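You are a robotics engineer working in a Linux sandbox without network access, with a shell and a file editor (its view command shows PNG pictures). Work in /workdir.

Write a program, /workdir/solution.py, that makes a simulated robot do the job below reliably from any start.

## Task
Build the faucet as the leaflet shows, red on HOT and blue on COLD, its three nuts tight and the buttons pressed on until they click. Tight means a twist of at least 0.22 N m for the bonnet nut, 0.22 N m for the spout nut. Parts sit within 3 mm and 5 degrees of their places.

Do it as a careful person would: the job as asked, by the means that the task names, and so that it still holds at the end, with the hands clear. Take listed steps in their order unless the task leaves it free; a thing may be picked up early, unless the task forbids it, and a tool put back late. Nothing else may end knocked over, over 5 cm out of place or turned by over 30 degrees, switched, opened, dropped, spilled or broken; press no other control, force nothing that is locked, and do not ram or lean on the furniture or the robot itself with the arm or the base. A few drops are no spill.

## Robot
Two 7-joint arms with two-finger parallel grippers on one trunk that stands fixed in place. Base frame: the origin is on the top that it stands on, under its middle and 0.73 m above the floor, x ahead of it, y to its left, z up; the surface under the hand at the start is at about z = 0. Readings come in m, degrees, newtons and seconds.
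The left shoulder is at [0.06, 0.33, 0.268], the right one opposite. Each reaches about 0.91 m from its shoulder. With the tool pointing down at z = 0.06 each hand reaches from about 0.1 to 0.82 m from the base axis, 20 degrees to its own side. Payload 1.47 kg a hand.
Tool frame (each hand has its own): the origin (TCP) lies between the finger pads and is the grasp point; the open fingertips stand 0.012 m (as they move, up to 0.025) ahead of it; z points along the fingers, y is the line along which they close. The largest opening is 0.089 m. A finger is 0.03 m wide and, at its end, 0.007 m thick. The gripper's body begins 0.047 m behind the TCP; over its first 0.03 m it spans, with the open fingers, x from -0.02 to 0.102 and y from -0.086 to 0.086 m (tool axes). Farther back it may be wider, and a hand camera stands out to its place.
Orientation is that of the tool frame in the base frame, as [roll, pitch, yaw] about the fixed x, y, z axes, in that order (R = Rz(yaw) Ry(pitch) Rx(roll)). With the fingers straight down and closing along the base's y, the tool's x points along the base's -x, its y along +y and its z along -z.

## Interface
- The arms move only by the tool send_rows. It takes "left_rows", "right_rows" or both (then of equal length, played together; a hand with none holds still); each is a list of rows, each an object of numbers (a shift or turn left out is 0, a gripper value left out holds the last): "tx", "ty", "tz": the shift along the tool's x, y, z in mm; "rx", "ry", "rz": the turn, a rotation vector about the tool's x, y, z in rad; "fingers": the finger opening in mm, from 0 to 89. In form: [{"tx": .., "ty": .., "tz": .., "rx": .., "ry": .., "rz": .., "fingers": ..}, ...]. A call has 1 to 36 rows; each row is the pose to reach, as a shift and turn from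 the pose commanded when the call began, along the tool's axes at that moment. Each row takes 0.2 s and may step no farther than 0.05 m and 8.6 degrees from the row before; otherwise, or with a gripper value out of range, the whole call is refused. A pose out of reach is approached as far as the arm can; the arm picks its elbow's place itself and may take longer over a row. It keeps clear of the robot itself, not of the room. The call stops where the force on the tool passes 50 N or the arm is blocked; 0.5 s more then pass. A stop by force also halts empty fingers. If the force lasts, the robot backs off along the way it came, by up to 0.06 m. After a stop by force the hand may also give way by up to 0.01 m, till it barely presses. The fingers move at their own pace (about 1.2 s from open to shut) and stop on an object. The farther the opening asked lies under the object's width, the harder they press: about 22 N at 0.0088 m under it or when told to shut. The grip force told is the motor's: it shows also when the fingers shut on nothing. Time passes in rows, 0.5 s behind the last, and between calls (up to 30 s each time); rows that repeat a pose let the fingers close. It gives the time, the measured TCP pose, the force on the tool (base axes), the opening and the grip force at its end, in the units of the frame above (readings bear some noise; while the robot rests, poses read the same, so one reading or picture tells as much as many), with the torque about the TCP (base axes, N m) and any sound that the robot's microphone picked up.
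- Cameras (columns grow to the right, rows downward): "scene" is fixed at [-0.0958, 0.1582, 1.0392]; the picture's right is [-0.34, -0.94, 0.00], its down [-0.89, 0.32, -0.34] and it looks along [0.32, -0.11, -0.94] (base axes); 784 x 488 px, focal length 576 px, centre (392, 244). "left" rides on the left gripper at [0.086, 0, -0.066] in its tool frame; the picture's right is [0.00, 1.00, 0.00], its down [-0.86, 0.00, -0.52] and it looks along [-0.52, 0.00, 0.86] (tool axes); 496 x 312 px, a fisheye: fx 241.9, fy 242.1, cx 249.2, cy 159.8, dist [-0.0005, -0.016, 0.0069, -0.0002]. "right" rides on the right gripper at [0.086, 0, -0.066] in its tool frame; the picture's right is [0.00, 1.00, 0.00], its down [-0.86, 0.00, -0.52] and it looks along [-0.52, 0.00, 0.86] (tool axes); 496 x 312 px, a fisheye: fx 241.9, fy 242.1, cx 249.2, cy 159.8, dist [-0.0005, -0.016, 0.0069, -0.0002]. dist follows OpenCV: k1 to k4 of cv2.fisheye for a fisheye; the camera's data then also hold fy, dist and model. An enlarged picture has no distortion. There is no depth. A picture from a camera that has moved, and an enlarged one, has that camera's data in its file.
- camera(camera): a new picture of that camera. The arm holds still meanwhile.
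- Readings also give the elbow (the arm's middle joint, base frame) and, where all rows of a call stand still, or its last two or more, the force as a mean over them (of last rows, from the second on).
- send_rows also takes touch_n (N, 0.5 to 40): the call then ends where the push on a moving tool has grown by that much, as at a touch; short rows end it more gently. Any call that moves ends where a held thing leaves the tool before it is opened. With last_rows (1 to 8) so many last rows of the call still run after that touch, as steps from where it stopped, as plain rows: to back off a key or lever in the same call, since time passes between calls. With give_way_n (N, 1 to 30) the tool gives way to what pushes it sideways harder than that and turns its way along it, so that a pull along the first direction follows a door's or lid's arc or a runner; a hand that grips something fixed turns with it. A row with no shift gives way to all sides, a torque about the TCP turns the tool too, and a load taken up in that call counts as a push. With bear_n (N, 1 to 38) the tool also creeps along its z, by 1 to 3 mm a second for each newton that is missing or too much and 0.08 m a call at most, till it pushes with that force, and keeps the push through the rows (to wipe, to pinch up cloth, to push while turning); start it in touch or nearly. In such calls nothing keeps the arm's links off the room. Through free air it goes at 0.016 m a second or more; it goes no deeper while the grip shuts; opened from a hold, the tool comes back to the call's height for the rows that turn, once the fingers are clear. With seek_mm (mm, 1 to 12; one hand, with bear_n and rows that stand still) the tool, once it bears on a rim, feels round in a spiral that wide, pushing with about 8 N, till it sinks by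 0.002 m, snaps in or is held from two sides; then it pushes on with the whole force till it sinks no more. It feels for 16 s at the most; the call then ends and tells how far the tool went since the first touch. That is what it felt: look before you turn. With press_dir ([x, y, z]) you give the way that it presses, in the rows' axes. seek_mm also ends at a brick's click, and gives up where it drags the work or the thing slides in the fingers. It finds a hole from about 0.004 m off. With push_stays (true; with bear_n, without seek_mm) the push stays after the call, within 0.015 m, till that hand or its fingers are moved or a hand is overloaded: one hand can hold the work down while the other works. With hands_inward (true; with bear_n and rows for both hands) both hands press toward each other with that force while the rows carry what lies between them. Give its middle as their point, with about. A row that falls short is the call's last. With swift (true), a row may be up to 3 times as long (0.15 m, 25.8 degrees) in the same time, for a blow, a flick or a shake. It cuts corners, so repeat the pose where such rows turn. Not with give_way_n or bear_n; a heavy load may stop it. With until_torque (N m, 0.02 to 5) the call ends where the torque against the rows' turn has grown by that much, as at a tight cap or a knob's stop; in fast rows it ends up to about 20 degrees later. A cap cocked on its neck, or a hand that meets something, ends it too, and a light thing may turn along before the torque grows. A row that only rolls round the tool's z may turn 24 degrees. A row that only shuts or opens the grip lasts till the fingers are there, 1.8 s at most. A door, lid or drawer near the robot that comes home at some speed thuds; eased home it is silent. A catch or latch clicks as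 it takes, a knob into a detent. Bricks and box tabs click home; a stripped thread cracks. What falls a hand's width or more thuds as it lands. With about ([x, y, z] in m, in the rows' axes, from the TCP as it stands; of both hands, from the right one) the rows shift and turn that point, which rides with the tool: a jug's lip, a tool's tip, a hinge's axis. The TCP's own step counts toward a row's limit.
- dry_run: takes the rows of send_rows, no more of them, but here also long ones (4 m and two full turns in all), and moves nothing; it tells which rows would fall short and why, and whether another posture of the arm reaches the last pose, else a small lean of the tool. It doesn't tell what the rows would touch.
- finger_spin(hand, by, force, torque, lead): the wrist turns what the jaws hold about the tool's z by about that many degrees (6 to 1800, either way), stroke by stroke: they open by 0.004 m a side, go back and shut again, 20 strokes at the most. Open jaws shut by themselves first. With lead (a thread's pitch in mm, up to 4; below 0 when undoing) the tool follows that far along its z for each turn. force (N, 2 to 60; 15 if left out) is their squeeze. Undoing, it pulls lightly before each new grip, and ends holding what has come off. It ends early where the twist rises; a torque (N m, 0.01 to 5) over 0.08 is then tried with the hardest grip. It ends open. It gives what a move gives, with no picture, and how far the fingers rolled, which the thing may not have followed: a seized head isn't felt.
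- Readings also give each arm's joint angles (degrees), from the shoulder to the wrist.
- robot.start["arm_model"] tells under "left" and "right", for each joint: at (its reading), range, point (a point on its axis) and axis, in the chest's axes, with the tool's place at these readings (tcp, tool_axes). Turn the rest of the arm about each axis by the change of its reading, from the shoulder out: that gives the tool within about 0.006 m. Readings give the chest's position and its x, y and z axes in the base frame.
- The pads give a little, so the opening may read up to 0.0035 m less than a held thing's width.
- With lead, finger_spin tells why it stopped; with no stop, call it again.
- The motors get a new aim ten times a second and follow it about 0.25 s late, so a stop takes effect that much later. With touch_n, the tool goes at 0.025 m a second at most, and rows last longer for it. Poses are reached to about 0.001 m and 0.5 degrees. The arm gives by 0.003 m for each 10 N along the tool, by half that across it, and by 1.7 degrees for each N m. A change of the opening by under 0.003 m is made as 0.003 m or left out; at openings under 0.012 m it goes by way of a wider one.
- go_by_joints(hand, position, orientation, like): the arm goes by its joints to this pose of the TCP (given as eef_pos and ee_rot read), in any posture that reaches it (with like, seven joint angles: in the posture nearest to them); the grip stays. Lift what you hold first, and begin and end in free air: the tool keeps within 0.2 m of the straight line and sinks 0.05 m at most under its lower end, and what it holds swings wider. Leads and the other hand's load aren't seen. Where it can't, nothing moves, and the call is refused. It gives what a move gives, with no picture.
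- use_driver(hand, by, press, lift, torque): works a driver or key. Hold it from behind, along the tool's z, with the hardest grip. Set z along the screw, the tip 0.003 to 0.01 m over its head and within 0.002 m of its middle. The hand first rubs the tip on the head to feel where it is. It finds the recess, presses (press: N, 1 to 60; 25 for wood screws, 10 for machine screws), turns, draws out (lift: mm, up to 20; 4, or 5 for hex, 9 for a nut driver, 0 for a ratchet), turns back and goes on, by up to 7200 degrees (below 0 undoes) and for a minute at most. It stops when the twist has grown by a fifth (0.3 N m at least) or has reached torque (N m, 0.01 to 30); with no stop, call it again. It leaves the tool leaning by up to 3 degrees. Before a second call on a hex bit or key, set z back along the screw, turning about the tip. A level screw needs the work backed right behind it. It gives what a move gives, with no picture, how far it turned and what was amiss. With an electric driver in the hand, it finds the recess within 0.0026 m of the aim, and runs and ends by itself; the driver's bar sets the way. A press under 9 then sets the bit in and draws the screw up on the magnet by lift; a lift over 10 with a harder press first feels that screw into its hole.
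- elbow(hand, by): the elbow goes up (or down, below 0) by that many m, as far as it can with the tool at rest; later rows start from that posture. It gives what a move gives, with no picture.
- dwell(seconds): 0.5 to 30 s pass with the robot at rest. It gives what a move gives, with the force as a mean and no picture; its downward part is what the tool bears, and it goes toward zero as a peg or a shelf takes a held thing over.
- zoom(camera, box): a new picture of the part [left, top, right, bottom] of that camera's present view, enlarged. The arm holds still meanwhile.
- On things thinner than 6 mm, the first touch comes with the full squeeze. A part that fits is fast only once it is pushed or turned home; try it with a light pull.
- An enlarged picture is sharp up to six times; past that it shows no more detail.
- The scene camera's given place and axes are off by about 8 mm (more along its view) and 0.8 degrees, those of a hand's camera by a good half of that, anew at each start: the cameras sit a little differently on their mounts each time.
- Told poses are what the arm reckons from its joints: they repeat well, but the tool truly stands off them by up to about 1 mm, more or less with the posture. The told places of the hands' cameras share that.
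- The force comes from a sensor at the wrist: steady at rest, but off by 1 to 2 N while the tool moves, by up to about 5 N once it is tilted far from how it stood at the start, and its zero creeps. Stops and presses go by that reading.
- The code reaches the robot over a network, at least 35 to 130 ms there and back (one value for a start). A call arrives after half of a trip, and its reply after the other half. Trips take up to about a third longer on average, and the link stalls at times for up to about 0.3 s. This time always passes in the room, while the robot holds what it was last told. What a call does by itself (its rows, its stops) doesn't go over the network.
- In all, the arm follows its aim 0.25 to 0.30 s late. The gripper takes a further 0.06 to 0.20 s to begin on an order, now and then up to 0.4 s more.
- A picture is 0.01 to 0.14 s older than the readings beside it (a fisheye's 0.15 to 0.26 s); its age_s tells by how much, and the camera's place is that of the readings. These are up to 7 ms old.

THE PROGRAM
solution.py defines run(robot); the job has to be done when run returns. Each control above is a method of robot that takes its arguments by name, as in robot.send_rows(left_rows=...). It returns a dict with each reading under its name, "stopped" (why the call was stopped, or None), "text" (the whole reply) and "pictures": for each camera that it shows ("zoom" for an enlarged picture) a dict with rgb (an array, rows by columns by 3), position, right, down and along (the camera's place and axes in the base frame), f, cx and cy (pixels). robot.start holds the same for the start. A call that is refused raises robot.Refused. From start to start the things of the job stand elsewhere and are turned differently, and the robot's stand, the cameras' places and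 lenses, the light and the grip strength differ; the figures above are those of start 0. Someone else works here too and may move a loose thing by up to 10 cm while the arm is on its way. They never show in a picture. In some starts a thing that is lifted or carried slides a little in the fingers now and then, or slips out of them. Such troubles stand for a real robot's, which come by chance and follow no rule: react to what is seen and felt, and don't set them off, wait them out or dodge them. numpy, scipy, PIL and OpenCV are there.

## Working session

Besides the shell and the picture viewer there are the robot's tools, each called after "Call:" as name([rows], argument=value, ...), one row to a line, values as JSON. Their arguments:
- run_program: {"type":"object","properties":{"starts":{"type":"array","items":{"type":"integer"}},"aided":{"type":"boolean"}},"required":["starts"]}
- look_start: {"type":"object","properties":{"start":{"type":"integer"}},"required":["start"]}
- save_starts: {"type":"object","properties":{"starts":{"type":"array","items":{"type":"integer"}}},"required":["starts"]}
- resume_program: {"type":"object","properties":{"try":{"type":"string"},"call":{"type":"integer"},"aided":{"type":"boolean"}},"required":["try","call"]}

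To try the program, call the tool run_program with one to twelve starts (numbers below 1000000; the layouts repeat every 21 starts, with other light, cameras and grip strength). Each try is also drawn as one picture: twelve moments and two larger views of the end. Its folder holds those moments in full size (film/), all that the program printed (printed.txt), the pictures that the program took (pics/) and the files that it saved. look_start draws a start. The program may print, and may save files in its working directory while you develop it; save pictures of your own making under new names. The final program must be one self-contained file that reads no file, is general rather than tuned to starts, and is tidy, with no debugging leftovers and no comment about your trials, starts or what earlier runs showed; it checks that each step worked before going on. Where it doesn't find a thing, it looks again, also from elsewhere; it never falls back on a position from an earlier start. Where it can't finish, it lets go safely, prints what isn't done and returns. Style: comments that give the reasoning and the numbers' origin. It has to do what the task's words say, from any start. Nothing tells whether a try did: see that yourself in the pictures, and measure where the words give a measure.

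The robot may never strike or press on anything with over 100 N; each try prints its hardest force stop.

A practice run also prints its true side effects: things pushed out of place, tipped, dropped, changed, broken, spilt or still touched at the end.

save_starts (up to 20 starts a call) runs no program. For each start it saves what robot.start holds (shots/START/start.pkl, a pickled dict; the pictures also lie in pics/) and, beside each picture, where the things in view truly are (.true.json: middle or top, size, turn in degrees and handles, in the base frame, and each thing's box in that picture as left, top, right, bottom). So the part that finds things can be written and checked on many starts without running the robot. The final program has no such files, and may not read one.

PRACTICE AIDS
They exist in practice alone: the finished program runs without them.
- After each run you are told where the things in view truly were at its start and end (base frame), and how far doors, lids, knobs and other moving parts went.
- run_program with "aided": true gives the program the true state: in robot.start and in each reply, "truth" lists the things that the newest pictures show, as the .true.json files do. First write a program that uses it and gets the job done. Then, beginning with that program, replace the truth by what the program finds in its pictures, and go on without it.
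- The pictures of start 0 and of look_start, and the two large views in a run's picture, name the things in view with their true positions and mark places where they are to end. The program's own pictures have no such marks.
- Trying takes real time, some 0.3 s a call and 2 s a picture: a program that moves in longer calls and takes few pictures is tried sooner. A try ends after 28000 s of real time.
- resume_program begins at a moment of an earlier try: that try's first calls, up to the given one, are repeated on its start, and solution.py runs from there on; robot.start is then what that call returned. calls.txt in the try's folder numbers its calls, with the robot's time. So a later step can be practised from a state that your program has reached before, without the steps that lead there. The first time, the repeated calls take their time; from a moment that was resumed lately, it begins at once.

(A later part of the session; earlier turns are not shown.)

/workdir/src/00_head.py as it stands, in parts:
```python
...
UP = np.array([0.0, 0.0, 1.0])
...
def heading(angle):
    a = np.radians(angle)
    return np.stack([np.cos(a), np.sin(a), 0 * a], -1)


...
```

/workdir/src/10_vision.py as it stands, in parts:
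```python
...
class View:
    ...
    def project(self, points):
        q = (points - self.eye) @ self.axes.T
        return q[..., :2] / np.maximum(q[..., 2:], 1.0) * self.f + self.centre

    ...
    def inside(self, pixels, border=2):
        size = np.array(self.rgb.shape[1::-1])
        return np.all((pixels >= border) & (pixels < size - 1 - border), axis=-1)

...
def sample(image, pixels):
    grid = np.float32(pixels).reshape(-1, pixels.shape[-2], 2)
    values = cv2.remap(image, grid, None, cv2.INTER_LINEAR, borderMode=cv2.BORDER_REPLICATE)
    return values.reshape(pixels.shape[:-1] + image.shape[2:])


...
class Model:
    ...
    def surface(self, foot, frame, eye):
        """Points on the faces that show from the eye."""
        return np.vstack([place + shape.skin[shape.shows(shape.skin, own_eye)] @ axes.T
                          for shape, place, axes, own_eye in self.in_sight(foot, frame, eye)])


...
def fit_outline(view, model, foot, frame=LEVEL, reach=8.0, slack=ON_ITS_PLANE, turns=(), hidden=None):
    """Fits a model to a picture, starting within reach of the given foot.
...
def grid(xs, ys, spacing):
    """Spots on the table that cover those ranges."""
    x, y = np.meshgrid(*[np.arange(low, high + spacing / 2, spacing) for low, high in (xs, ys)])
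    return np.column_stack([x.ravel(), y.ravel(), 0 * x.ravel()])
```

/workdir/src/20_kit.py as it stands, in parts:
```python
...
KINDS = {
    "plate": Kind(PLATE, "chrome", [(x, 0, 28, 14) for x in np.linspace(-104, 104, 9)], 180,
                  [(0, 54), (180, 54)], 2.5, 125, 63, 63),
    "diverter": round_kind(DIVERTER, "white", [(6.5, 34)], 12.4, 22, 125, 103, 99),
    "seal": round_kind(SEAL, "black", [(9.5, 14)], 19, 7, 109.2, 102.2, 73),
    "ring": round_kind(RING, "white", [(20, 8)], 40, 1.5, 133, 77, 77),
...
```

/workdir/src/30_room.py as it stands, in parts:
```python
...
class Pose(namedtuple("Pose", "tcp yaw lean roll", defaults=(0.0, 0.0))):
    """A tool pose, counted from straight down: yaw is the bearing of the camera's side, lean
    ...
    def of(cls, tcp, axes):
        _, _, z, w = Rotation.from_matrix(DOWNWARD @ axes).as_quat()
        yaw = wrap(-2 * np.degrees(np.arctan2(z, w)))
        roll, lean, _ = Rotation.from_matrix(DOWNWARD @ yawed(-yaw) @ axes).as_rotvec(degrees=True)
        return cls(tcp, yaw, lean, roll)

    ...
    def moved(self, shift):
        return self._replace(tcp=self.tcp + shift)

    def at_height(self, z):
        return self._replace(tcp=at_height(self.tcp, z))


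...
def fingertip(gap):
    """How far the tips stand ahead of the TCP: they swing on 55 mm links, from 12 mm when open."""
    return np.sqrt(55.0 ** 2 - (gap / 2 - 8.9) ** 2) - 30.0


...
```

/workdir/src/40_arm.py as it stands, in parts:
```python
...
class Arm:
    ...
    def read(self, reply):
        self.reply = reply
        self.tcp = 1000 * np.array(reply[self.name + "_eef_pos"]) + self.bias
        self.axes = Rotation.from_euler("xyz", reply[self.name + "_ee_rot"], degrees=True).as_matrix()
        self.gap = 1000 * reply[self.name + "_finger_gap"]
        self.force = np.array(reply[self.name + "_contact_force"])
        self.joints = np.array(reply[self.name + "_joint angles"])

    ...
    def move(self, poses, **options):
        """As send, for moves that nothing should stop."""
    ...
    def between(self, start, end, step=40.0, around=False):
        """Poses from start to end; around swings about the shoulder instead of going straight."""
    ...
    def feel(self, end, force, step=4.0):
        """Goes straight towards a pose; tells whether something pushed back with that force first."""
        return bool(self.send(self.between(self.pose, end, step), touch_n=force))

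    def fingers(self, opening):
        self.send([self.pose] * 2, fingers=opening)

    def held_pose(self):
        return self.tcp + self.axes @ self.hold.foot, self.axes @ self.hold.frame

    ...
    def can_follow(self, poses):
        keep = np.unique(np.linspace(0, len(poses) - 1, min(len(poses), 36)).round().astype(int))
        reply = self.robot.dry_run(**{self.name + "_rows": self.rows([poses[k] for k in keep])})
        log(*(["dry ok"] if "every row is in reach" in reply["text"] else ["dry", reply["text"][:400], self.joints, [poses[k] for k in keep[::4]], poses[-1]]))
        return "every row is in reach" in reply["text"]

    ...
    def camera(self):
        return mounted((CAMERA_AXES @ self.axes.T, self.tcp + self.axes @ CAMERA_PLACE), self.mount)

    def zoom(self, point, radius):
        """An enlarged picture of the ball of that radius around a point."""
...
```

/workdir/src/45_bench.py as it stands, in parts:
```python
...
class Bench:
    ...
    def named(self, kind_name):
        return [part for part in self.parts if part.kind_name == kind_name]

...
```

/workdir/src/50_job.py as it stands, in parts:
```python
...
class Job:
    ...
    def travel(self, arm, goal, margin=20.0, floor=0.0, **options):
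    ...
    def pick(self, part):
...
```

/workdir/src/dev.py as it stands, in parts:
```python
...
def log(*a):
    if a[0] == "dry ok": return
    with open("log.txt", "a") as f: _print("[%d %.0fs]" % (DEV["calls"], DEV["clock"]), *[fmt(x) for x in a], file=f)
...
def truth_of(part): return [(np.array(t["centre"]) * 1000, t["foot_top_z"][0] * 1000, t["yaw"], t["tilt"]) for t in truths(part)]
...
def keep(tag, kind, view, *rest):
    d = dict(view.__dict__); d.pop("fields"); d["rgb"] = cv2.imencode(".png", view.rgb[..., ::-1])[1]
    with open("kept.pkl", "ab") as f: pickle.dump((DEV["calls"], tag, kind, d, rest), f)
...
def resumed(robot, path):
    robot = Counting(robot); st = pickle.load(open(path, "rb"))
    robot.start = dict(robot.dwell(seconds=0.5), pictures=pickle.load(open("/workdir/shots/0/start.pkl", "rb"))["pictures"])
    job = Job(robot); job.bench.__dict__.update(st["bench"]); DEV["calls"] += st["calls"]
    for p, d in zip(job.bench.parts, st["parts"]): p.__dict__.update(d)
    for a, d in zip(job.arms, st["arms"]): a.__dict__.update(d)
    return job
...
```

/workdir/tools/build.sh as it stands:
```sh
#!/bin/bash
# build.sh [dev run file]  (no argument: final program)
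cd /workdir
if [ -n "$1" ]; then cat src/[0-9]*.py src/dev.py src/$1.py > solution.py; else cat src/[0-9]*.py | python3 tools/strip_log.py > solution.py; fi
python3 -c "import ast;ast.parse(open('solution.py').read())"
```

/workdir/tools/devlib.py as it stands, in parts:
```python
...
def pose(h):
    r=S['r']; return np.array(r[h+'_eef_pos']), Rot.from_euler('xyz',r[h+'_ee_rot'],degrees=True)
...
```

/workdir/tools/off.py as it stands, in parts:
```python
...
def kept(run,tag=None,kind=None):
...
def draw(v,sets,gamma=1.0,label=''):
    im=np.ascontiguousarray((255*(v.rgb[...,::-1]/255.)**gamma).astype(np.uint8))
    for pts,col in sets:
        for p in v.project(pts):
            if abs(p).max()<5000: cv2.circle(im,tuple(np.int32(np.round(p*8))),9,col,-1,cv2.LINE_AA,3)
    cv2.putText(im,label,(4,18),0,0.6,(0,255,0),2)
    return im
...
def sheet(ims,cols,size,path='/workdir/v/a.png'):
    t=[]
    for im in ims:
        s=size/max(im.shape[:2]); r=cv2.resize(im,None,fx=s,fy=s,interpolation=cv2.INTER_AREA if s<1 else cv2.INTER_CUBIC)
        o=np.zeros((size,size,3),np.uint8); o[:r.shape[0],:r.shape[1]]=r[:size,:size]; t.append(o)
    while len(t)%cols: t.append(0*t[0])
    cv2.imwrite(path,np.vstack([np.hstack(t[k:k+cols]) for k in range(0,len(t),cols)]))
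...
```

```bash
cd /workdir && cat src/dev.py src/dev_run.py src/dev_drop.py tools/off.py tools/sub.py tools/strip_log.py; ls runs | tail -30; df -h /workdir | tail -1
```

```text
import pickle, os, time
np.set_printoptions(precision=1, suppress=True, linewidth=250)
DEV = dict(calls=0, truth={}, clock=0.0)
def fmt(a):
    if isinstance(a, (float, np.floating)): return "%.2f" % a
    if isinstance(a, (tuple, list)): return "(" + " ".join(fmt(x) for x in a) + ")"
    if isinstance(a, dict): return " ".join(str(k) + "=" + fmt(x) for k, x in a.items())
    return str(a)
def log(*a):
    if a[0] == "dry ok": return
    with open("log.txt", "a") as f: _print("[%d %.0fs]" % (DEV["calls"], DEV["clock"]), *[fmt(x) for x in a], file=f)
import builtins; _print = builtins.print
def print(*a): _print(*a); log("PRINT", *a)
def sounds(r):
    known = ("clock", "left", "right", "chest", "head pan")
    return [l[:330].replace("; the commanded pose is now the measured one", "") for l in r["text"].split("\n") if not l.startswith(known) and "changed by as much" not in l and l.strip()]
def log_reply(arm):
    s = sounds(arm.reply)
    if s: log("   reply", s)
TRUE_NAME = {"plate": "cover plate", "diverter": "spray diverter", "ring": "bearing ring", "spout": "swivel spout", "seal": "valve seal", "shroud": "valve shroud", "handle": "cross handle"}
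def truths(part):
    n = TRUE_NAME.get(part.kind_name, part.name if part.kind_name in ("cartridge", "button") else part.kind_name)
    return [t for t in DEV.get("latest", []) if t["name"] == n]
def truth_of(part): return [(np.array(t["centre"]) * 1000, t["foot_top_z"][0] * 1000, t["yaw"], t["tilt"]) for t in truths(part)]
def true_hold(arm):
    T = truth_of(arm.hold.part)
    if not T: return ""
    foot, frame = arm.held_pose(); c = foot + frame @ ([83, 0, 41.5] if arm.hold.part.kind_name == "spout" else [0, 0, arm.hold.part.height / 2])
    t = min(T, key=lambda t: np.linalg.norm(t[0] - c))
    return "TRUE shift %s tilt %s" % ((t[0] - c) @ arm.axes, t[3])
class Counting:
    def __init__(self, robot): self.r = robot; self.start = robot.start; self.Refused = robot.Refused
    def __getattr__(self, name):
        def call(**kw):
            DEV["calls"] += 1; out = getattr(self.r, name)(**kw)
            if out.get("truth"): DEV["latest"] = out["truth"]
            DEV["clock"] = out.get("clock", DEV["clock"])
            return out
        return call
def keep(tag, kind, view, *rest):
    d = dict(view.__dict__); d.pop("fields"); d["rgb"] = cv2.imencode(".png", view.rgb[..., ::-1])[1]
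    with open("kept.pkl", "ab") as f: pickle.dump((DEV["calls"], tag, kind, d, rest), f)
def keep_scene(job, arm, part):
    job.robot.camera(camera="scene"); log("FELL", part.name, truth_of(part))
def save_state(job):
    st = dict(bench={k: v for k, v in job.bench.__dict__.items() if k != "parts"}, parts=[{k: v for k, v in p.__dict__.items() if k != "kind"} for p in job.bench.parts],
              arms=[dict(mount=a.mount, parked=a.parked, posts=a.posts, lens=a.lens) for a in job.arms], calls=DEV["calls"])
    pickle.dump(st, open("state_%d.pkl" % DEV["calls"], "wb"))
def resumed(robot, path):
    robot = Counting(robot); st = pickle.load(open(path, "rb"))
    robot.start = dict(robot.dwell(seconds=0.5), pictures=pickle.load(open("/workdir/shots/0/start.pkl", "rb"))["pictures"])
    job = Job(robot); job.bench.__dict__.update(st["bench"]); DEV["calls"] += st["calls"]
    for p, d in zip(job.bench.parts, st["parts"]): p.__dict__.update(d)
    for a, d in zip(job.arms, st["arms"]): a.__dict__.update(d)
    return job
def keep_all(tag, kind, views):
    for v in views: keep(tag, kind, v)


_run, _fit = run, Job.fit
def fit(self, part):
    save_state(self); log("=====", part.name); return _fit(self, part)
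Job.fit = fit
def run(robot): _run(Counting(robot))


def run(robot):
    robot = Counting(robot); job = Job(robot); job.survey(); save_state(job)
    rng = np.random.default_rng(int(abs(job.bench.parts[0].foot[0]) * 1000))
    out = []
    for part in job.bench.parts:
        try:
            if part.foot is None: continue
            arm = job.pick(part); place = arm.posts[job.bench.side(part.post)]; yaw = job.fitting_yaw(arm, place)
            goal = job.holding_at(arm, at_height(place, part.kind.entry + 15), yaw)
            route = arm.route(goal, [TABLE] + job.bench.things())
            if not arm.can_follow(route): route = arm.route(goal, [TABLE] + job.bench.things(), 20, 180)
            k = rng.integers(1, len(route)) if part.kind_name != "plate" or rng.random() < 0.5 else None
            if k is None:
                job.lower(arm); job.let_go(arm); job.confirm(arm, part); continue
            if k > 20: arm.move(route[:k - 20]); route = route[k - 20:]; k = 20
            rows = arm.rows(route[:k + 1])
            for r in rows[k - 1:]: r["fingers"] = arm.hold.width + 8
            hold = arm.hold; arm.hold = None
            arm.read(robot.send_rows(**{arm.name + "_rows": rows})); arm.resume()
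            part.last_place = route[k - 1].tcp + route[k - 1].axes @ hold.foot
            log("FORCED", part.name, k, len(route), part.last_place)
        except Trouble as t:
            log("TROUBLE", part.name, t)
            for a in job.arms:
                if a.hold: part.last_place = a.held_pose()[0]; a.hold = None; a.fingers(80)
        for a in job.arms:
            if not a.parked: a.send(a.between(a.pose, a.pose.at_height(max(a.tcp[2], 200))))
        robot.dwell(seconds=2); robot.camera(camera="scene"); log("FELL", part.name, truth_of(part))
        out.append((part.name, part.last_place, truths(part)))
    job.bench.holders.append(prism((0, 0), 140, 2000))
    truth = {}
    for arm in job.arms:
        for st in STATIONS:
            job.overview(arm, st)
            for t in DEV["latest"]: truth[t["name"], tuple(np.round(t["centre"], 2))] = t
    pickle.dump((out, list(truth.values())), open("drops.pkl", "wb"))
    for arm in job.arms: job.park(arm)
    robot.camera(camera="scene")
"""offline harness: exec the sources, load kept views"""
import glob,pickle,sys,time
src="".join(open(f).read() for f in sorted(glob.glob('/workdir/src/[0-8]*.py')) if f[13] in (sys.argv[0] and globals().get('ONLY','012345678')))+open('/workdir/src/dev.py').read()
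exec(compile(src,'solution','exec'))
def kept(run,tag=None,kind=None):
    out=[]
    for path in sorted(glob.glob('/workdir/runs/%s*/kept.pkl'%run)):
        f=open(path,'rb')
        while True:
            try: c,t,k,d,rest=pickle.load(f)
            except EOFError: break
            if (tag and t!=tag) or (kind and k!=kind): continue
            v=View.__new__(View); v.__dict__.update(d); v.fields={}; v.rgb=np.ascontiguousarray(cv2.imdecode(d['rgb'],1)[...,::-1])
            n=path.split('/')[-2]
            out.append((n[:3]+'s'+n[9:]+':%d'%c,k,v,rest))
    return out
def draw(v,sets,gamma=1.0,label=''):
    im=np.ascontiguousarray((255*(v.rgb[...,::-1]/255.)**gamma).astype(np.uint8))
    for pts,col in sets:
        for p in v.project(pts):
            if abs(p).max()<5000: cv2.circle(im,tuple(np.int32(np.round(p*8))),9,col,-1,cv2.LINE_AA,3)
    cv2.putText(im,label,(4,18),0,0.6,(0,255,0),2)
    return im
def ol(v,model,fit,col=(0,255,0)): return model.outline(fit.foot,fit.frame,v.eye)[0],col
def sheet(ims,cols,size,path='/workdir/v/a.png'):
    t=[]
    for im in ims:
        s=size/max(im.shape[:2]); r=cv2.resize(im,None,fx=s,fy=s,interpolation=cv2.INTER_AREA if s<1 else cv2.INTER_CUBIC)
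        o=np.zeros((size,size,3),np.uint8); o[:r.shape[0],:r.shape[1]]=r[:size,:size]; t.append(o)
    while len(t)%cols: t.append(0*t[0])
    cv2.imwrite(path,np.vstack([np.hstack(t[k:k+cols]) for k in range(0,len(t),cols)]))
SURVEYS=['023_start%d'%k for k in (0,1,2,4)]+['024_start%d'%k for k in (3,5,7,9,11,13,15,17)]
def survey_of(run):
    K=[x for x in kept(run,'survey') if x[0].split(':')[0]==run[:3]+'s'+run[9:]]
    return K,pickle.load(open('/workdir/runs/%s/truth.pkl'%run,'rb'))
def crop(v,p,r,sets=(),label='',n=300):
    w=View.__new__(View); w.__dict__.update(v.__dict__); c=v.project(p); h=r*v.px_per_mm(p); s=n/2/h
    w.rgb=cv2.warpAffine(v.rgb,np.array([[s,0,n/2-s*c[0]],[0,s,n/2-s*c[1]]]),(n,n),flags=cv2.INTER_CUBIC); w.f=v.f*s; w.centre=(v.centre-c)*s+n/2
    return draw(w,sets,label=label)
def bench_of(run):
    d=pickle.load(open('/workdir/runs/%s/bench.pkl'%run,'rb')); b=Bench(); P=d.pop('parts'); b.__dict__.update(d)
    for p,(f,fr) in zip(b.parts,P): p.foot,p.frame=f,fr
    return b
def sub(p,a,b):
    p='/workdir/src/'+p; s=open(p).read(); assert s.count(a)==1,(p,a,s.count(a)); open(p,'w').write(s.replace(a,b))
def cut(p,start,end,b):
    "replace from start up to (not including) end"
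    p='/workdir/src/'+p; s=open(p).read(); assert s.count(start)==1,(p,start,s.count(start)); i=s.index(start); j=s.index(end,i+1) if end else len(s)
    open(p,'w').write(s[:i]+b+s[j:])
import sys,re
out=[l for l in sys.stdin.read().split('\n') if not re.match(r'\s*(log|log_reply|keep|keep_scene|keep_all)\(',l)]
sys.stdout.write('\n'.join(out))
020_start0
021_start0
022_start0
023_start0
023_start1
023_start2
023_start4
024_start11
024_start13
024_start15
024_start17
024_start3
024_start5
024_start7
024_start9
025_start0
025_start3
025_start4
025_start9
026_start0
027_start0
027_start3
027_start4
027_start9
028_start11
028_start13
028_start15
028_start2
028_start3
028_start7
/dev/vda        252G  2.7G   79G   4% /
```

```bash
cd /workdir && cut -c1-260 runs/027_start3/log.txt 2>/dev/null | sed -n '1,400p' | grep -v "post \|found " | head -190; ls runs/027_start3 | head -40
```

```text
[59 71s] mount right [-2.5  3.3 -7.  -3.7 -1.5  0.5] 1=[359.7  52.9 109.2] 0=[359.6 -49.1 125. ] -1=[ 359.5 -150.7  109.2] 9 0.18
[84 103s] mount left [  1.6   7.1 -10.6   6.6  -2.1 -10.8] 1=[360.2  51.7 109.2] 0=[360.5 -50.1 125. ] -1=[ 360.6 -152.2  109.2] 9 0.23
[84 103s] ===== plate
[85 103s] plan plate left ([219.4 -74.3  24.4] 249.49 0 0.00) 0
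[88 136s] look plate 0.70 paint 0.28 [221.2 -76.   -0.2] off [ 1.7 -1.7 -0.2] yaw 69.61 69.49
[91 141s] gripped plate 54.10 26.10 [0.1 0.7 1.3] [ 0.1  0.5 -0.4]
[92 141s] in hand plate 0.62 shift [-1.   0.1  0.1] tilt 0.02 gap 54.10 TRUE shift [-0.9  0.6 -0.4] tilt 0
[96 146s] in hand plate 0.55 shift [-1.  -0.   0.2] tilt 0.15 gap 54.10 TRUE shift [-1.2  1.  -0.2] tilt 0
[99 158s] lowered plate [ 0.6 -0.4 63.1] force [ 0.2  0.7 -0.2]
[102 161s] after plate 0.47 [ 0.6  0.3 -2.3] yaw 90.20 paint 0.17 (([361. -50.  70.] 63.00 -90.00 0))
[102 161s] ===== diverter
[103 161s] plan diverter left ([205.  219.5  52.9] 330.00 -8 0.00) 0
[106 165s] look diverter 0.73 paint 0.64 [205.9 220.9   5. ] off [ 0.5  1.6 -0. ] yaw 0.00 0.00
[109 170s] gripped diverter 12.50 25.60 [-0.1  0.8 -0.1] [ 1.1 -0.4 -0.4]
[110 170s] in hand diverter 0.41 shift [-11.5   0.5  -2.1] tilt 2.81 gap 12.50 TRUE shift [-0.7  0.5 -0.3] tilt 0
[114 176s] in hand diverter 0.69 shift [-4.3  0.  -4.7] tilt 1.28 gap 12.50 TRUE shift [0.2 0.7 0.6] tilt 1
[116 182s] lowered diverter [  0.7   0.  103.5] force [-0.5  2.1  3.6]
[119 185s] after diverter 0.54 [ 0.1 -0.4  0.7] yaw -60.03 paint 0.64 (([360. -50. 116.] 99.00 -168.00 0))
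[119 185s] ===== hot seal
[122 192s] plan hot seal right ([ 105.9 -132.8   33. ] 75.00 -8 0.00) 0
[125 198s] look hot seal 0.83 paint 0.94 [ 107.  -132.4    0.2] off [ 0.9 -0.1  0.2] yaw 0.00 0.00
[128 202s] gripped hot seal 16.30 25.50 [ 0.5 -0.2 -0.3] [ 0.1 -0.5 -0.4]
[129 202s] in hand hot seal 0.37 shift [-0.5  1.3  0.1] tilt 0.24 gap 16.30 TRUE shift [-1.2  1.1  0.1] tilt 0
[133 209s] in hand hot seal 0.37 shift [-1.3  1.4  1.1] tilt 1.70 gap 16.00 TRUE shift [-0.7  0.3 -0.6] tilt 0
[135 213s] lowered hot seal [  0.1  -0.4 102.5] force [ 0.2 -0.8  1.9]
[138 216s] after hot seal 0.31 [-0.1 -0.  28. ] yaw 15.11 paint 0.16 (([360.  52.  80.] 73.00 -86.00 0) ([ 194. -295.    7.] 0.00 -91.00 0))
[138 216s] ===== cold seal
[139 216s] plan cold seal right ([ 194.9 -291.2   35.1] 45.00 -24 0.00) 0
[142 220s] look cold seal 0.83 paint 0.81 [ 194.1 -293.     0. ] off [1.1 0.3 0. ] yaw 0.00 0.00
[145 225s] gripped cold seal 16.00 25.70 [0.7 0.  0. ] [ 0.3  0.3 -0.2]
[146 225s] in hand cold seal 0.39 shift [-1.3 -1.2  1.5] tilt 0.49 gap 16.00 TRUE shift [-0.6  0.8  0.3] tilt 1
[150 231s] in hand cold seal 0.29 shift [0.2 1.3 0. ] tilt 0.59 gap 16.00 TRUE shift [-1.3  0.7  0.4] tilt 1
[152 234s] lowered cold seal [ -0.7   0.3 102.4] force [-0.4 -0.9  2.6]
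[155 237s] after cold seal 0.26 [-0.7  0.1 21.9] yaw 45.20 paint 0.00 (([360.  52.  80.] 73.00 -86.00 0) ([ 361. -152.   80.] 73.00 -44.00 0))
[155 237s] ===== ring
[156 237s] plan ring right ([ 523.3 -341.4   25.5] 0.00 0 0.00) 0
[159 242s] look ring 0.92 paint 0.70 [ 524.4 -341.2    0.4] off [1.1 0.2 0.4] yaw 0.00 0.00
[162 248s] gripped ring 38.70 25.60 [ 0.1  0.2 -0.4] [-0.4 -0.1 -0. ]
[163 248s] in hand ring 0.80 shift [-0.4 -0.  -0.3] tilt 0.51 gap 38.70 TRUE shift [ 0.   0.4 -0.3] tilt 0
[167 255s] in hand ring 0.67 shift [-0.5  0.3 -0.2] tilt 0.64 gap 38.70 TRUE shift [-1.1  0.6 -0.9] tilt 0
[170 266s] lowered ring [ 0.   0.3 76.5] force [ 0.1 -0.5  1. ]
[173 269s] after ring 0.57 [-0.4 -0.2  0. ] yaw 90.10 paint 0.56 (([360. -50.  81.] 77.00 17.00 0))
[173 269s] ===== hot cartridge
[176 276s] plan hot cartridge left ([191.6 172.3  68.8] 315.00 -8 0.00) 0
[179 281s] look hot cartridge 0.83 paint 0.56 [191.2 173.3   4.8] off [-0.7  1.4 -0.2] yaw 0.00 0.00
[182 286s] gripped hot cartridge 8.80 25.60 [ 0.2  0.4 -0.2] [-0.1 -0.5 -0.1]
[183 286s] in hand hot cartridge 0.77 shift [-0.4 -0.  -0. ] tilt 0.78 gap 8.80 TRUE shift [-0.6  0.4 -0. ] tilt 0
[187 292s] in hand hot cartridge 0.73 shift [-0.4 -0.1 -0.1] tilt 0.86 gap 8.80 TRUE shift [-0.   0.3  0.4] tilt 0
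[189 298s] lowered hot cartridge [ 0.6  0.3 87.4] force [-0.6  0.6  2.7]
[192 300s] after hot cartridge 0.73 [0.6 0.3 0.1] yaw -44.90 paint 0.57 (([360.  52. 119.] 87.00 -151.00 0))
[192 300s] ===== cold cartridge
[193 300s] plan cold cartridge left ([219.6 267.9  70.4] 345.00 -16 0.00) 0
[196 305s] look cold cartridge 0.82 paint 0.55 [220.  268.9   5. ] off [-0.5  1.2  0. ] yaw 0.00 0.00
[199 310s] gripped cold cartridge 8.80 26.50 [0.  0.5 0. ] [ 0.2 -0.  -0.5]
[200 310s] in hand cold cartridge 0.80 shift [-0.6 -0.1  0.2] tilt 0.74 gap 8.80 TRUE shift [-1.2  0.1  0.2] tilt 0
[204 318s] in hand cold cartridge 0.84 shift [-0.8 -0.   0.1] tilt 0.74 gap 8.80 TRUE shift [-0.6  0.7  0.4] tilt 0
[206 324s] lowered cold cartridge [-0.1 -0.1 87.3] force [-0.2  0.6  1.1]
[209 326s] after cold cartridge 0.75 [0.3 0.3 0.8] yaw -75.10 paint 0.52 (([ 360. -151.  119.] 87.00 178.00 0))
[209 326s] ===== hot bonnet nut
[210 326s] plan hot bonnet nut left ([303.8 240.6  27. ] 330.00 0 0.00) 0
[213 331s] look hot bonnet nut 0.80 paint 0.67 [305.1 240.9   0.2] off [1.3 0.2 0.2] yaw 0.00 0.00
[216 336s] gripped hot bonnet nut 38.40 25.10 [0.1 0.7 0.2] [0.1 0.1 0.5]
[217 336s] in hand hot bonnet nut 0.68 shift [-0.3 -0.1 -0.3] tilt 0.28 gap 38.40 TRUE shift [-0.9  0.3 -0.7] tilt 0
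[221 342s] in hand hot bonnet nut 0.62 shift [-0.4 -0.1 -0.2] tilt 0.05 gap 38.40 TRUE shift [-0.9  0.  -0.6] tilt 0
[223 351s] lowered hot bonnet nut [  0.6  -0.3 107.5] force [1.5 0.5 0.6]
[224 417s]    reply (fingers rolled: 1000.0 strokes: 7)
[224 417s] spin ([360.9  50.4 131.6] 169.80 -0.20 0.40) 57.60 (-0.07 -0.05 -0.02)
[225 465s]    reply (fingers rolled: 436.0 strokes: 5 stopped: the twist at the wrist rose to the torque asked for)
[225 465s] spin ([360.7  50.4 127.8] -43.40 0.50 -0.20) 57.30 (-0.09 -0.10 -0.02)
[228 468s] after hot bonnet nut 0.68 [ 0.7 -0.1  0.3] yaw -59.80 paint 0.57 (([312. 159.   9.] 0.00 -73.00 0) ([360.  52. 109.] 101.00 -149.00 0))
[228 468s] ===== cold bonnet nut
[229 468s] plan cold bonnet nut left ([312.8 157.7  27. ] 270.00 0 0.00) 0
[232 472s] look cold bonnet nut 0.81 paint 0.63 [313.  158.3   0. ] off [0.2 0.6 0. ] yaw 0.00 0.00
[235 477s] gripped cold bonnet nut 38.10 25.60 [-0.7  0.4  0.5] [0.6 0.2 0. ]
[236 477s] in hand cold bonnet nut 0.76 shift [ 0.3  0.1 -0.5] tilt 0.13 gap 38.10 TRUE shift [-0.7  0.6 -0.8] tilt 0
[240 484s] in hand cold bonnet nut 0.64 shift [-0.6  0.2  0.3] tilt 0.30 gap 38.10 TRUE shift [0.  0.2 0.2] tilt 1
[242 493s] lowered cold bonnet nut [ -0.2  -0.1 106.8] force [-0.4  1.   0.2]
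[243 560s]    reply (fingers rolled: 1060.0 strokes: 7)
[243 560s] spin ([ 360.3 -153.6  128.9] 110.20 0.10 -0.20) 57.30 (-0.10 -0.07 -0.01)
[244 607s]    reply (fingers rolled: 385.0 strokes: 5 stopped: the twist at the wrist rose to the torque asked for)
[244 607s] spin ([ 360.4 -154.5  127.2] -108.40 -0.90 -0.20) 57.30 (-0.08 -0.11 -0.02)
[247 610s] after cold bonnet nut 0.61 [-0.3 -0.2  0.3] yaw 0.00 paint 0.87 (([ 360. -152.  109.] 101.00 -93.00 0) ([360.  52. 109.] 101.00 -149.00 0))
[247 610s] ===== spout
[248 610s] plan spout left ([395.2 361.5  68.5] 15.24 0 0.00) 0
[251 615s] look spout 0.74 paint 0.40 [464.2 380.7  14.5] off [1.5 0.8 0. ] yaw -167.76 -164.76
[254 620s] gripped spout 17.60 25.80 [-0.2  0.1  0. ] [ 1.1 -0.2 -0.3]
[255 620s] in hand spout 0.25 shift [ 0.7 -0.5 -1.2] tilt 1.71 gap 17.60 TRUE shift [-1.2 -0.2 -0.3] tilt 0
[259 628s] in hand spout 0.27 shift [ 1.1 -1.  -1.3] tilt 2.58 gap 17.60 TRUE shift [0.4 0.3 0.3] tilt 0
[261 637s] lowered spout [ 0.4  0.4 85.2] force [-1.1  0.6  0. ]
[264 640s] after spout 0.69 [-0.6  0.6  3.1] yaw 179.81 paint 0.36 (([276. -50. 123.] 77.00 -90.00 3))
[264 640s] ===== hot shroud
[267 647s] plan hot shroud right ([ 331.3 -263.5   42.9] 15.00 0 0.00) 0
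[270 651s] look hot shroud 0.81 paint 0.68 [ 332.3 -263.7   -0. ] off [ 1.  -0.1 -0. ] yaw 0.00 0.00
[273 658s] gripped hot shroud 47.20 25.40 [-0.3 -0.9 -0.4] [0.1 0.4 0.2]
[274 658s] in hand hot shroud 0.83 shift [-0.2  0.2  0. ] tilt 0.85 gap 47.20 TRUE shift [0.6 0.5 0.1] tilt 0
[278 664s] in hand hot shroud 0.81 shift [-0.2  0.2 -0. ] tilt 0.91 gap 47.20 TRUE shift [-0.2  0.3  0.5] tilt 0
[281 678s] lowered hot shroud [ 0.1  0.4 77.6] force [ 0.  -1.2  1.3]
[284 681s] after hot shroud 0.60 [0.1 0.6 0.4] yaw 75.20 paint 0.76 (([360.  53. 102.] 77.00 -11.00 0) ([ 327. -346.   25.] 0.00 -71.00 0))
[284 681s] ===== cold shroud
[285 681s] plan cold shroud right ([ 325.6 -344.8   42.9] 0.00 0 0.00) 0
[288 686s] look cold shroud 0.85 paint 0.66 [ 326.7 -345.1    0.2] off [ 1.2 -0.3  0.2] yaw 0.00 0.00
[291 692s] gripped cold shroud 48.00 25.40 [ 0.1 -0.8  0.5] [0.  0.6 0.5]
[292 692s] in hand cold shroud 0.87 shift [ 0.1  0.1 -0.3] tilt 0.60 gap 48.00 TRUE shift [0.6 0.6 0.1] tilt 1
[296 698s] in hand cold shroud 0.80 shift [ 0.   0.1 -0.5] tilt 0.76 gap 48.00 TRUE shift [-0.7 -0.1 -0.2] tilt 1
[299 712s] lowered cold shroud [ 0.3 -0.1 76.8] force [ 0.1 -1.2 -0.7]
[302 715s] after cold shroud 0.58 [0.1 0.4 1. ] yaw 90.00 paint 0.78 (([360.  53. 102.] 77.00 -11.00 0) ([ 360. -152.  102.] 77.00 19.00 0))
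[302 715s] ===== spout nut
[303 715s] plan spout nut right ([ 517.7 -256.9   32.1] 15.00 0 0.00) 0
[306 720s] look spout nut 0.75 paint 0.80 [ 517.2 -254.5    0.6] off [-0.5  2.5  0.6] yaw 0.00 0.00
[309 725s] gripped spout nut 36.50 26.10 [-0.1 -1.  -0.4] [-0.1  0.2  0. ]
[310 725s] in hand spout nut 0.69 shift [ 0.5 -0.  -0.6] tilt 0.07 gap 36.50 
[314 732s] in hand spout nut 0.49 shift [-1.1 -0.2  0.8] tilt 0.83 gap 36.50 
[316 736s] lowered spout nut [  0.2   0.2 123.2] force [ 0.2  0.  -1.6]
[317 802s]    reply (fingers rolled: 1100.0 strokes: 7)
[317 802s] spin ([360.2 -48.5 151.1] -110.30 -0.50 -0.50) 54.40 (0.14 0.05 -0.01)
[318 840s]    reply (fingers rolled: 308.0 strokes: 4 stopped: the twist at the wrist rose to the torque asked for)
[318 840s] spin ([360.  -48.6 149.2] -47.20 -0.70 0.40) 54.70 (0.15 -0.03 -0.01)
[321 842s] after spout nut 0.63 [ 0.3 -0.4 -0.2] yaw 75.40 paint 0.96 ()
[321 842s] ===== hot handle
[324 848s] plan hot handle left ([429.9 236.7  26.2] 330.62 0 0.00) 0
[327 853s] look hot handle 0.68 paint 0.57 [429.9 238.   -0.2] off [ 0.   1.4 -0.2] yaw 19.17 15.62
[330 858s] gripped hot handle 44.00 25.20 [-0.4  0.3  0.6] [ 0.5  0.1 -0.1]
[331 858s] in hand hot handle 0.70 shift [-1.1 -0.2  1.1] tilt 0.14 gap 44.00 TRUE shift [-0.6  0.4 -0.2] tilt 0
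[335 864s] in hand hot handle 0.68 shift [-0.7 -0.2  0.8] tilt 0.69 gap 44.00 TRUE shift [-0.2 -0.  -0.5] tilt 0
[337 868s] lowered hot handle [  0.   -0.1 147.9] force [-0.2  0.7 -0.4]
[338 886s]    reply (the left tool went since the first touch: [0.0011, -0.0003, -0.0046])
[338 886s] sought hot handle [  1.4  -0.3 122. ] force [-2.7  3.6 14.3]
[339 888s] lowered hot handle [  1.4  -0.3 122. ] force [ 0.5 -1.2  4.8]
[342 890s] after hot handle 0.58 [-0.9  1.  -0.9] yaw -0.02 paint 0.82 (([448.  72.   8.] 0.00 -36.00 0) ([360.  53. 135.] 127.00 -90.00 0))
[342 890s] ===== cold handle
[343 890s] plan cold handle left ([447.4  70.3  26.2] 366.85 0 0.00) 0
[346 894s] look cold handle 0.67 paint 0.55 [448.   71.3  -0.2] off [ 0.6  1.  -0.2] yaw 53.53 51.85
[349 899s] gripped cold handle 44.00 25.10 [0.1 0.  0.4] [ 0.2  0.2 -0.3]
[350 899s] in hand cold handle 0.58 shift [-0.4 -0.3  0.9] tilt 0.45 gap 44.00 TRUE shift [ 0.3 -0.7 -0. ] tilt 0
[354 906s] in hand cold handle 0.70 shift [-0.1 -0.3  1.2] tilt 0.29 gap 44.00 TRUE shift [ 0.5 -0.1  0.8] tilt 0
[356 912s] lowered cold handle [ -0.8   0.6 127.4] force [-0.4  1.   2.9]
[359 914s] after cold handle 0.44 [ 0.1 -0.1  0.9] yaw 0.60 paint 0.84 (([ 361. -152.  135.] 127.00 -89.00 0) ([360.  53. 135.] 127.00 -90.00 0))
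[359 914s] ===== hot button
[362 922s] plan hot button right ([ 463.2 -250.5   28. ] 15.00 0 0.00) 0
[365 926s] look hot button 0.89 paint 0.91 [ 464.2 -250.7    0. ] off [ 1.  -0.2  0. ] yaw 0.00 0.00
[368 932s] gripped hot button 16.80 25.40 [-0.1 -1.  -0.4] [-0.2  0.1  0.7]
[369 932s] in hand hot button 0.71 shift [-1.9  0.2  2.5] tilt 1.38 gap 16.80 TRUE shift [-0.2  0.5 -0. ] tilt 0
[373 939s] in hand hot button 0.74 shift [-2.2  0.1  2.6] tilt 2.10 gap 16.80 TRUE shift [-1.   0.   0.3] tilt 0
[375 942s] lowered hot button [ -0.   -0.1 145.1] force [-0.3 -0.5 -0.1]
[380 950s] touch 143.88 0.00 [-0.3 -0.9  0.1]
[381 953s]    reply (heard: snap)
[381 953s] pressed 142.18 [-11.  -14.3  35.5]
[382 954s] short [ 0.8  0.2 19.4] [ 32.7   5.1  19.7 116.   -2.   59.3 -36.9]
[384 955s] after hot button 0.84 [0.1 0.1 0.6] yaw 75.30 paint 0.93 (([360.  52. 149.] 144.00 -43.00 0))
[384 955s] ===== cold button
[385 955s] plan cold button right ([ 402.9 -217.3   29. ] 270.00 -8 0.00) 0
[388 962s] look cold button 0.87 paint 0.93 [ 404.5 -218.     0. ] off [ 1.6 -0.2  0. ] yaw 0.00 0.00
[391 968s] gripped cold button 16.80 26.40 [-0.4 -0.8 -0.8] [-0.  -0.2 -0. ]
[392 968s] in hand cold button 0.63 shift [ 0.5 -0.4  0.3] tilt 2.01 gap 16.80 TRUE shift [ 0.9 -0.6 -0.1] tilt 0
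[394 970s] dry right hand would fall short: row 28, 29, 30 (row 28: the arm would meet the robot's body; short by 0.001 m and 78.0 degrees; another posture of the arm reaches the last pose) [  8.3  -2.    7.5 152.3  17.2  28.3  90.9] (([ 404.5 -217.5   87.4] 2
[394 970s] unwind right [  8.3  -2.    7.5 152.3  17.2  28.3  90.9]
[396 977s] unwound [ 41.1 -24.6  -7.7 115.5  -3.1  88.5 -55.7]
[399 980s] in hand cold button 0.72 shift [-2.2  0.3  2.9] tilt 0.63 gap 16.80 TRUE shift [-0.7  0.  -0.3] tilt 0
[401 983s] lowered cold button [  0.2  -0.2 149.1] force [ 0.5 -0.4 -0.8]
[402 986s]    reply (the right tool went since the first touch: [0.0004, 0.0, -0.001] heard: snap stopped in row 2 (right hand): it sank and bears again, or is held from two sides)
[402 986s] sought cold button [  0.5   0.  143.5] force [ 1.1  0.1 -3. ]
[403 987s] lowered cold button [  0.5   0.  143.5] force [ 1.6  0.7 -6.4]
[408 995s] touch 142.74 0.00 [-0.3 -0.8 -0.2]
[409 998s] pressed 142.14 [-16.7 -11.1  36. ]
[410 999s] short [ 0.5 -0.4 17.1] [ 39.  -22.   -7.7 142.9  -3.3  59.  -56.7]
[412 1000s] after cold button 0.86 [ 0.5 -0.2  0.3] yaw -179.83 paint 1.00 (([ 360. -151.  149.] 144.00 98.00 0))
[414 1006s] PRINT The faucet is built.
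calls.txt
film
film.png
kept.pkl
log.txt
pics
printed.txt
solution.py
state_102.pkl
state_119.pkl
state_138.pkl
state_155.pkl
state_173.pkl
state_192.pkl
state_209.pkl
state_228.pkl
state_247.pkl
state_264.pkl
state_284.pkl
state_302.pkl
state_321.pkl
state_342.pkl
state_359.pkl
state_384.pkl
state_84.pkl
```

View /workdir/start0/pics/000_scene.png

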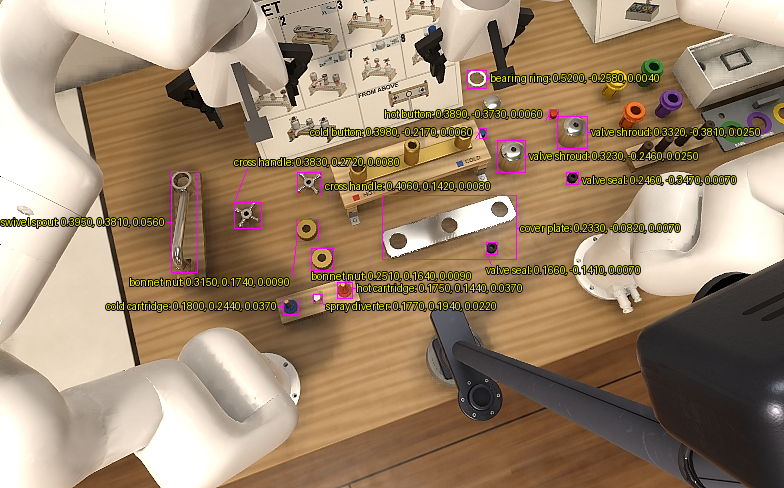

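```bash
cd /workdir && cat > tools/t13.py <<'EOF'
exec(open('/workdir/tools/off.py').read())
np.set_printoptions(precision=2)
import collections
for run in ['027_start0','027_start3','027_start4','027_start9','028_start2','028_start3','028_start7','028_start11','028_start13','028_start15']:
    K=[x for x in kept(run) if x[0].split(':')[0]==run[:3]+'s'+run[9:]]
    S=[x for x in K if x[1] in('left','right')][:16]
    out=run
    wood={}
    for arm in('left','right'):
        px=[]
        for _,k,v,_ in S:
            if k!=arm: continue
            p=v.project(grid((120,450),(-430,430),12)); px.append(sample(v.rgb,p[v.inside(p)]))
        px=np.vstack(px).astype(float)+1
        wood[arm]=np.array([np.median(px[:,0]),np.median(px[:,1]/px[:,0]),np.median(px[:,2]/px[:,0])])
        out+=' %s %s'%(arm,wood[arm])
    print_=_print; print_(out)
    L=[x for x in kept(run,'look') if x[0].split(':')[0]==run[:3]+'s'+run[9:]]
    line=''
    for n,k,v,(foot,frame) in L:
        if k not in('bonnet nut','ring','shroud','seal'): continue
        m=KINDS[k].model; f=fit_outline(v,m,foot,frame,5)
        px=sample(v.rgb,v.project(m.surface(f.foot,f.frame,v.eye))).astype(float)+1
        a=v.rgb.reshape(-1,3).astype(float)+1
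        line+='   %s r%.0f g%.2f b%.2f | wood r%.0f g%.2f b%.2f\n'%(k,np.median(px[:,0]),np.median(px[:,1]/px[:,0]),np.median(px[:,2]/px[:,0]),np.median(a[:,0]),np.median(a[:,1]/a[:,0]),np.median(a[:,2]/a[:,0])) if k not in line else ''
    print_(line,end='')
EOF
OMP_NUM_THREADS=1 python3 tools/t13.py
```

```text
027_start0 left [158.     0.77   0.49] right [168.     0.79   0.52]
   seal r42 g0.91 b0.82 | wood r143 g0.77 b0.50
   ring r206 g0.92 b0.79 | wood r132 g0.77 b0.49
   bonnet nut r255 g1.00 b0.69 | wood r141 g0.76 b0.50
027_start3 left [141.     0.81   0.56] right [151.     0.79   0.55]
   seal r35 g0.91 b0.88 | wood r118 g0.76 b0.48
   ring r184 g0.92 b0.80 | wood r135 g0.77 b0.54
   bonnet nut r85 g0.74 b0.31 | wood r91 g0.78 b0.49
   shroud r114 g0.87 b0.75 | wood r124 g0.78 b0.55
027_start4 left [157.     0.8    0.53] right [159.     0.77   0.51]
   seal r27 g0.89 b0.79 | wood r127 g0.74 b0.45
   ring r160 g0.91 b0.76 | wood r127 g0.75 b0.48
   bonnet nut r97 g0.75 b0.31 | wood r96 g0.75 b0.45
   shroud r113 g0.85 b0.72 | wood r133 g0.75 b0.48
027_start9 left [150.     0.79   0.57] right [158.     0.78   0.56]
   seal r34 g0.91 b0.90 | wood r141 g0.76 b0.51
   ring r153 g0.91 b0.81 | wood r120 g0.76 b0.53
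028_start2 left [168.     0.8    0.57] right [157.     0.86   0.63]
   seal r33 g1.00 b0.97 | wood r120 g0.81 b0.55
   ring r174 g0.98 b0.89 | wood r137 g0.84 b0.61
   bonnet nut r106 g0.76 b0.32 | wood r102 g0.77 b0.49
   shroud r107 g0.96 b0.87 | wood r117 g0.84 b0.60
028_start3 left [140.     0.81   0.56] right [151.     0.79   0.55]
   seal r32 g0.92 b0.88 | wood r112 g0.76 b0.48
   ring r166 g0.92 b0.80 | wood r122 g0.77 b0.53
   bonnet nut r92 g0.75 b0.32 | wood r86 g0.78 b0.49
   shroud r110 g0.88 b0.76 | wood r119 g0.78 b0.55
028_start7 left [174.     0.75   0.46] right [175.     0.77   0.49]
   seal r32 g0.86 b0.74 | wood r137 g0.73 b0.42
   ring r184 g0.91 b0.75 | wood r137 g0.76 b0.49
   bonnet nut r255 g0.96 b0.52 | wood r168 g0.75 b0.49
   shroud r137 g0.87 b0.69 | wood r138 g0.75 b0.46
028_start11 left [133.     0.78   0.53] right [192.     0.78   0.53]
   seal r48 g0.90 b0.84 | wood r168 g0.75 b0.47
   ring r194 g0.91 b0.78 | wood r146 g0.76 b0.51
   bonnet nut r226 g0.89 b0.51 | wood r101 g0.77 b0.51
   shroud r134 g0.85 b0.72 | wood r146 g0.77 b0.52
028_start13 left [169.     0.75   0.49] right [195.     0.78   0.51]
   seal r48 g0.88 b0.76 | wood r165 g0.76 b0.49
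   ring r215 g0.90 b0.74 | wood r160 g0.76 b0.48
   bonnet nut r140 g0.72 b0.30 | wood r126 g0.72 b0.42
   shroud r152 g0.83 b0.66 | wood r165 g0.76 b0.47
028_start15 left [139.     0.76   0.51] right [151.     0.76   0.5 ]
   seal r26 g0.85 b0.78 | wood r110 g0.73 b0.46
   ring r168 g0.90 b0.77 | wood r123 g0.74 b0.49
   bonnet nut r177 g0.79 b0.39 | wood r117 g0.75 b0.47
   shroud r132 g0.73 b0.45 | wood r137 g0.74 b0.46
```

```bash
cd /workdir && cat > src/dev_x.py <<'EOF'


def facing(arm, spin, skew=0):
    z = heading(-90 * arm.side + skew)
    x = np.cos(np.radians(spin)) * UP + np.sin(np.radians(spin)) * heading(skew)
    return np.column_stack([x, np.cross(z, x), z])

def run(robot):
    job = resumed(robot, "/workdir/runs/027_start3/state_102.pkl"); robot = job.robot
    L, R = job.arms
    for a in job.arms: a.white = None
    part = job.bench.named("bonnet nut")[0]
    A = job.pick(part); B = R if A is L else L
    P = np.array([330.0, 0, 300])
    for arm, spin, back in ((A, 45, 0), (B, -45, 130)):
        axes = facing(arm, spin)
        goal = Pose.of(P - (back + 24) * axes[:, 2], axes)
        perch = Pose(at_height(goal.tcp + [0, 120 * arm.side, 0], 330), -60 * arm.side)
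        job.travel(arm, perch, fingers=None if arm.hold else 50)
        way = arm.between(arm.pose, goal, 30)
        log("present", arm.name, goal, arm.can_follow(way))
        try: arm.move(way + [goal])
        except Trouble as t: log("T", t)
        log("at", arm.tcp, arm.joints, arm.reply[arm.name + "_elbow"], arm.force)
    robot.camera(camera="scene")
    foot, frame = A.held_pose()
    keep("under", part.kind_name, B.zoom(foot, 35), foot, frame)
    axes = facing(B, -45)
    for back in (60, 20):
        B.line(Pose.of(foot - (back + fingertip(50)) * axes[:, 2], axes))
        keep("under", part.kind_name, B.zoom(foot, 35), foot, frame)
    goal = Pose.of(foot + (12 - fingertip(38)) * axes[:, 2], axes)
    log("can", B.can_follow(B.between(B.pose, goal, 5)))
    log("feel", B.feel(goal, 8), B.tcp - goal.tcp, B.force, B.joints)
    robot.camera(camera="scene"); robot.camera(camera=B.name)
    B.fingers(0); A.read(B.reply); log("closed", B.gap, B.force, A.force, A.tcp - A.pose.tcp)
    hold = A.hold; A.hold = None; A.fingers(50); B.read(A.reply); log("opened", B.gap, B.force, A.force)
    A.line(A.pose.moved(-70 * A.axes[:, 2]))
    keep("under", part.kind_name, A.zoom(foot, 35), foot, frame)
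    robot.camera(camera="scene")
    log(truth_of(part), foot)
EOF
tools/build.sh dev_x
```

```text
(no output)
```

Call:
resume_program(try="027_start3", call=102, aided=true)

```text
start 3: the program ran to its end; ended at 199 s after 33 calls; force stops 0; side effects: faucet nut1 is still touched; picture: runs/029_start3/film.png
truly, at the start (base frame, m): cover plate middle [0.221, -0.075, 0.007], turned -110.0 degrees; valve seal middle [0.108, -0.133, 0.007], turned -126.0 degrees; hot cartridge middle [0.191, 0.173, 0.037], turned -107.0 degrees; valve shroud middle [0.333, -0.265, 0.025], turned -87.0 degrees; cross handle middle [0.448, 0.072, 0.008], turned -36.0 degrees; valve seal middle [0.194, -0.295, 0.007], turned -91.0 degrees; cold cartridge middle [0.22, 0.269, 0.037], turned -107.0 degrees; valve shroud middle [0.327, -0.346, 0.025], turned -71.0 degrees; cross handle middle [0.429, 0.238, 0.008], turned -71.0 degrees; spray diverter middle [0.205, 0.221, 0.022], turned -107.0 degrees; bearing ring middle [0.525, -0.343, 0.004], turned -73.0 degrees; swivel spout middle [0.382, 0.363, 0.056], turned -77.0 degrees; bonnet nut middle [0.312, 0.159, 0.009], turned -73.0 degrees; hot button middle [0.464, -0.251, 0.006], turned -119.0 degrees; bonnet nut middle [0.304, 0.241, 0.009], turned -69.0 degrees; cold button middle [0.404, -0.219, 0.006], turned -83.0 degrees
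truly, at the end (base frame, m): cover plate middle [0.361, -0.05, 0.07], turned -90.0 degrees; valve seal middle [0.108, -0.133, 0.007], turned -126.0 degrees; hot cartridge middle [0.191, 0.173, 0.037], turned -107.0 degrees; valve shroud middle [0.333, -0.265, 0.025], turned -87.0 degrees; cross handle middle [0.448, 0.072, 0.008], turned -36.0 degrees; valve seal middle [0.194, -0.295, 0.007], turned -91.0 degrees; cold cartridge middle [0.22, 0.269, 0.037], turned -107.0 degrees; valve shroud middle [0.327, -0.346, 0.025], turned -71.0 degrees; cross handle middle [0.429, 0.238, 0.008], turned -71.0 degrees; spray diverter middle [0.205, 0.221, 0.022], turned -107.0 degrees; bearing ring middle [0.525, -0.343, 0.004], turned -73.0 degrees; swivel spout middle [0.382, 0.363, 0.056], turned -77.0 degrees; bonnet nut middle [0.312, 0.159, 0.009], turned -73.0 degrees; hot button middle [0.464, -0.251, 0.006], turned -119.0 degrees; bonnet nut middle [0.329, 0.005, 0.301], turned 1.0 degrees; cold button middle [0.404, -0.219, 0.006], turned -83.0 degrees
```

```bash
cd /workdir && cut -c1-330 runs/029_start3/log.txt; ls runs/029_start3/pics | tail -30; cat > tools/t14.py <<'EOF'
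ONLY='01234'
exec(open('/workdir/tools/off.py').read())
K=kept(sys.argv[1],sys.argv[2])
ims=[draw(v,[],0.8,n+' '+k) for n,k,v,r in K]
sheet(ims,int(sys.argv[3]),int(sys.argv[4]))
EOF
python3 tools/t14.py 029 under 4 400
```

```text
[104 162s] plan hot bonnet nut left ([303.8 240.6  27. ] 330.00 0 0.00) 0
[107 166s] look hot bonnet nut 0.81 paint 0.70 [304.7 240.9   0.3] off [0.9 0.2 0.3] yaw 0.00 0.00
[110 171s] gripped hot bonnet nut 38.40 25.60 [-0.5  0.5  0.1] [ 0.6 -0.   0.3]
[111 171s] in hand hot bonnet nut 0.69 shift [ 0.  -0.1 -0.1] tilt 0.16 gap 38.40 TRUE shift [-1.4  0.  -0.6] tilt 0
[115 176s] present left ([330.  24. 300.] -45.00 63.64 -63.64) True
[116 180s] at [330.1  24.5 299.8] [ 56.2 -28.3 -38.  159.5  95.3  63.4 -96.2] (0.03 0.43 0.55) [-0.1  0.1 -0.9]
[119 184s] present right ([ 330. -154.  300.] 135.00 63.64 -63.64) True
[120 189s] at [ 329.5 -154.2  299.3] [  62.7  -82.8  -78.2  166.1   17.7   41.2 -141.1] (-0.03 -0.61 0.32) [-0.1 -1.2  0.1]
[127 192s] can True
[128 194s] feel False [ 0.1 -0.5  0.1] [-0.4 -1.3 -0.3] [ 102.6  -86.5  -77.4  166.    22.1    1.2 -143.9]
[131 196s] closed 38.40 [-0.1 -0.9  0.5] [ 0.  -0.5 -1.5] [0.1 0.2 0.3]
[132 197s] opened 38.40 [-0.5 -1.5 -0.3] [0.2 0.1 0. ]
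[135 199s] (([312. 159.   9.] 0.00 -73.00 0) ([329.   5. 301.] 280.00 1.00 90)) [329.7  -2.8 299.4]
121_zoom.json
121_zoom.png
127_zoom.json
127_zoom.png
131_zoom.json
131_zoom.png
143_scene.json
143_scene.png
144_zoom.json
144_zoom.png
146_zoom.json
146_zoom.png
148_zoom.json
148_zoom.png
151_scene.json
151_scene.png
152_right.json
152_right.png
156_zoom.json
156_zoom.png
157_scene.json
157_scene.png
```

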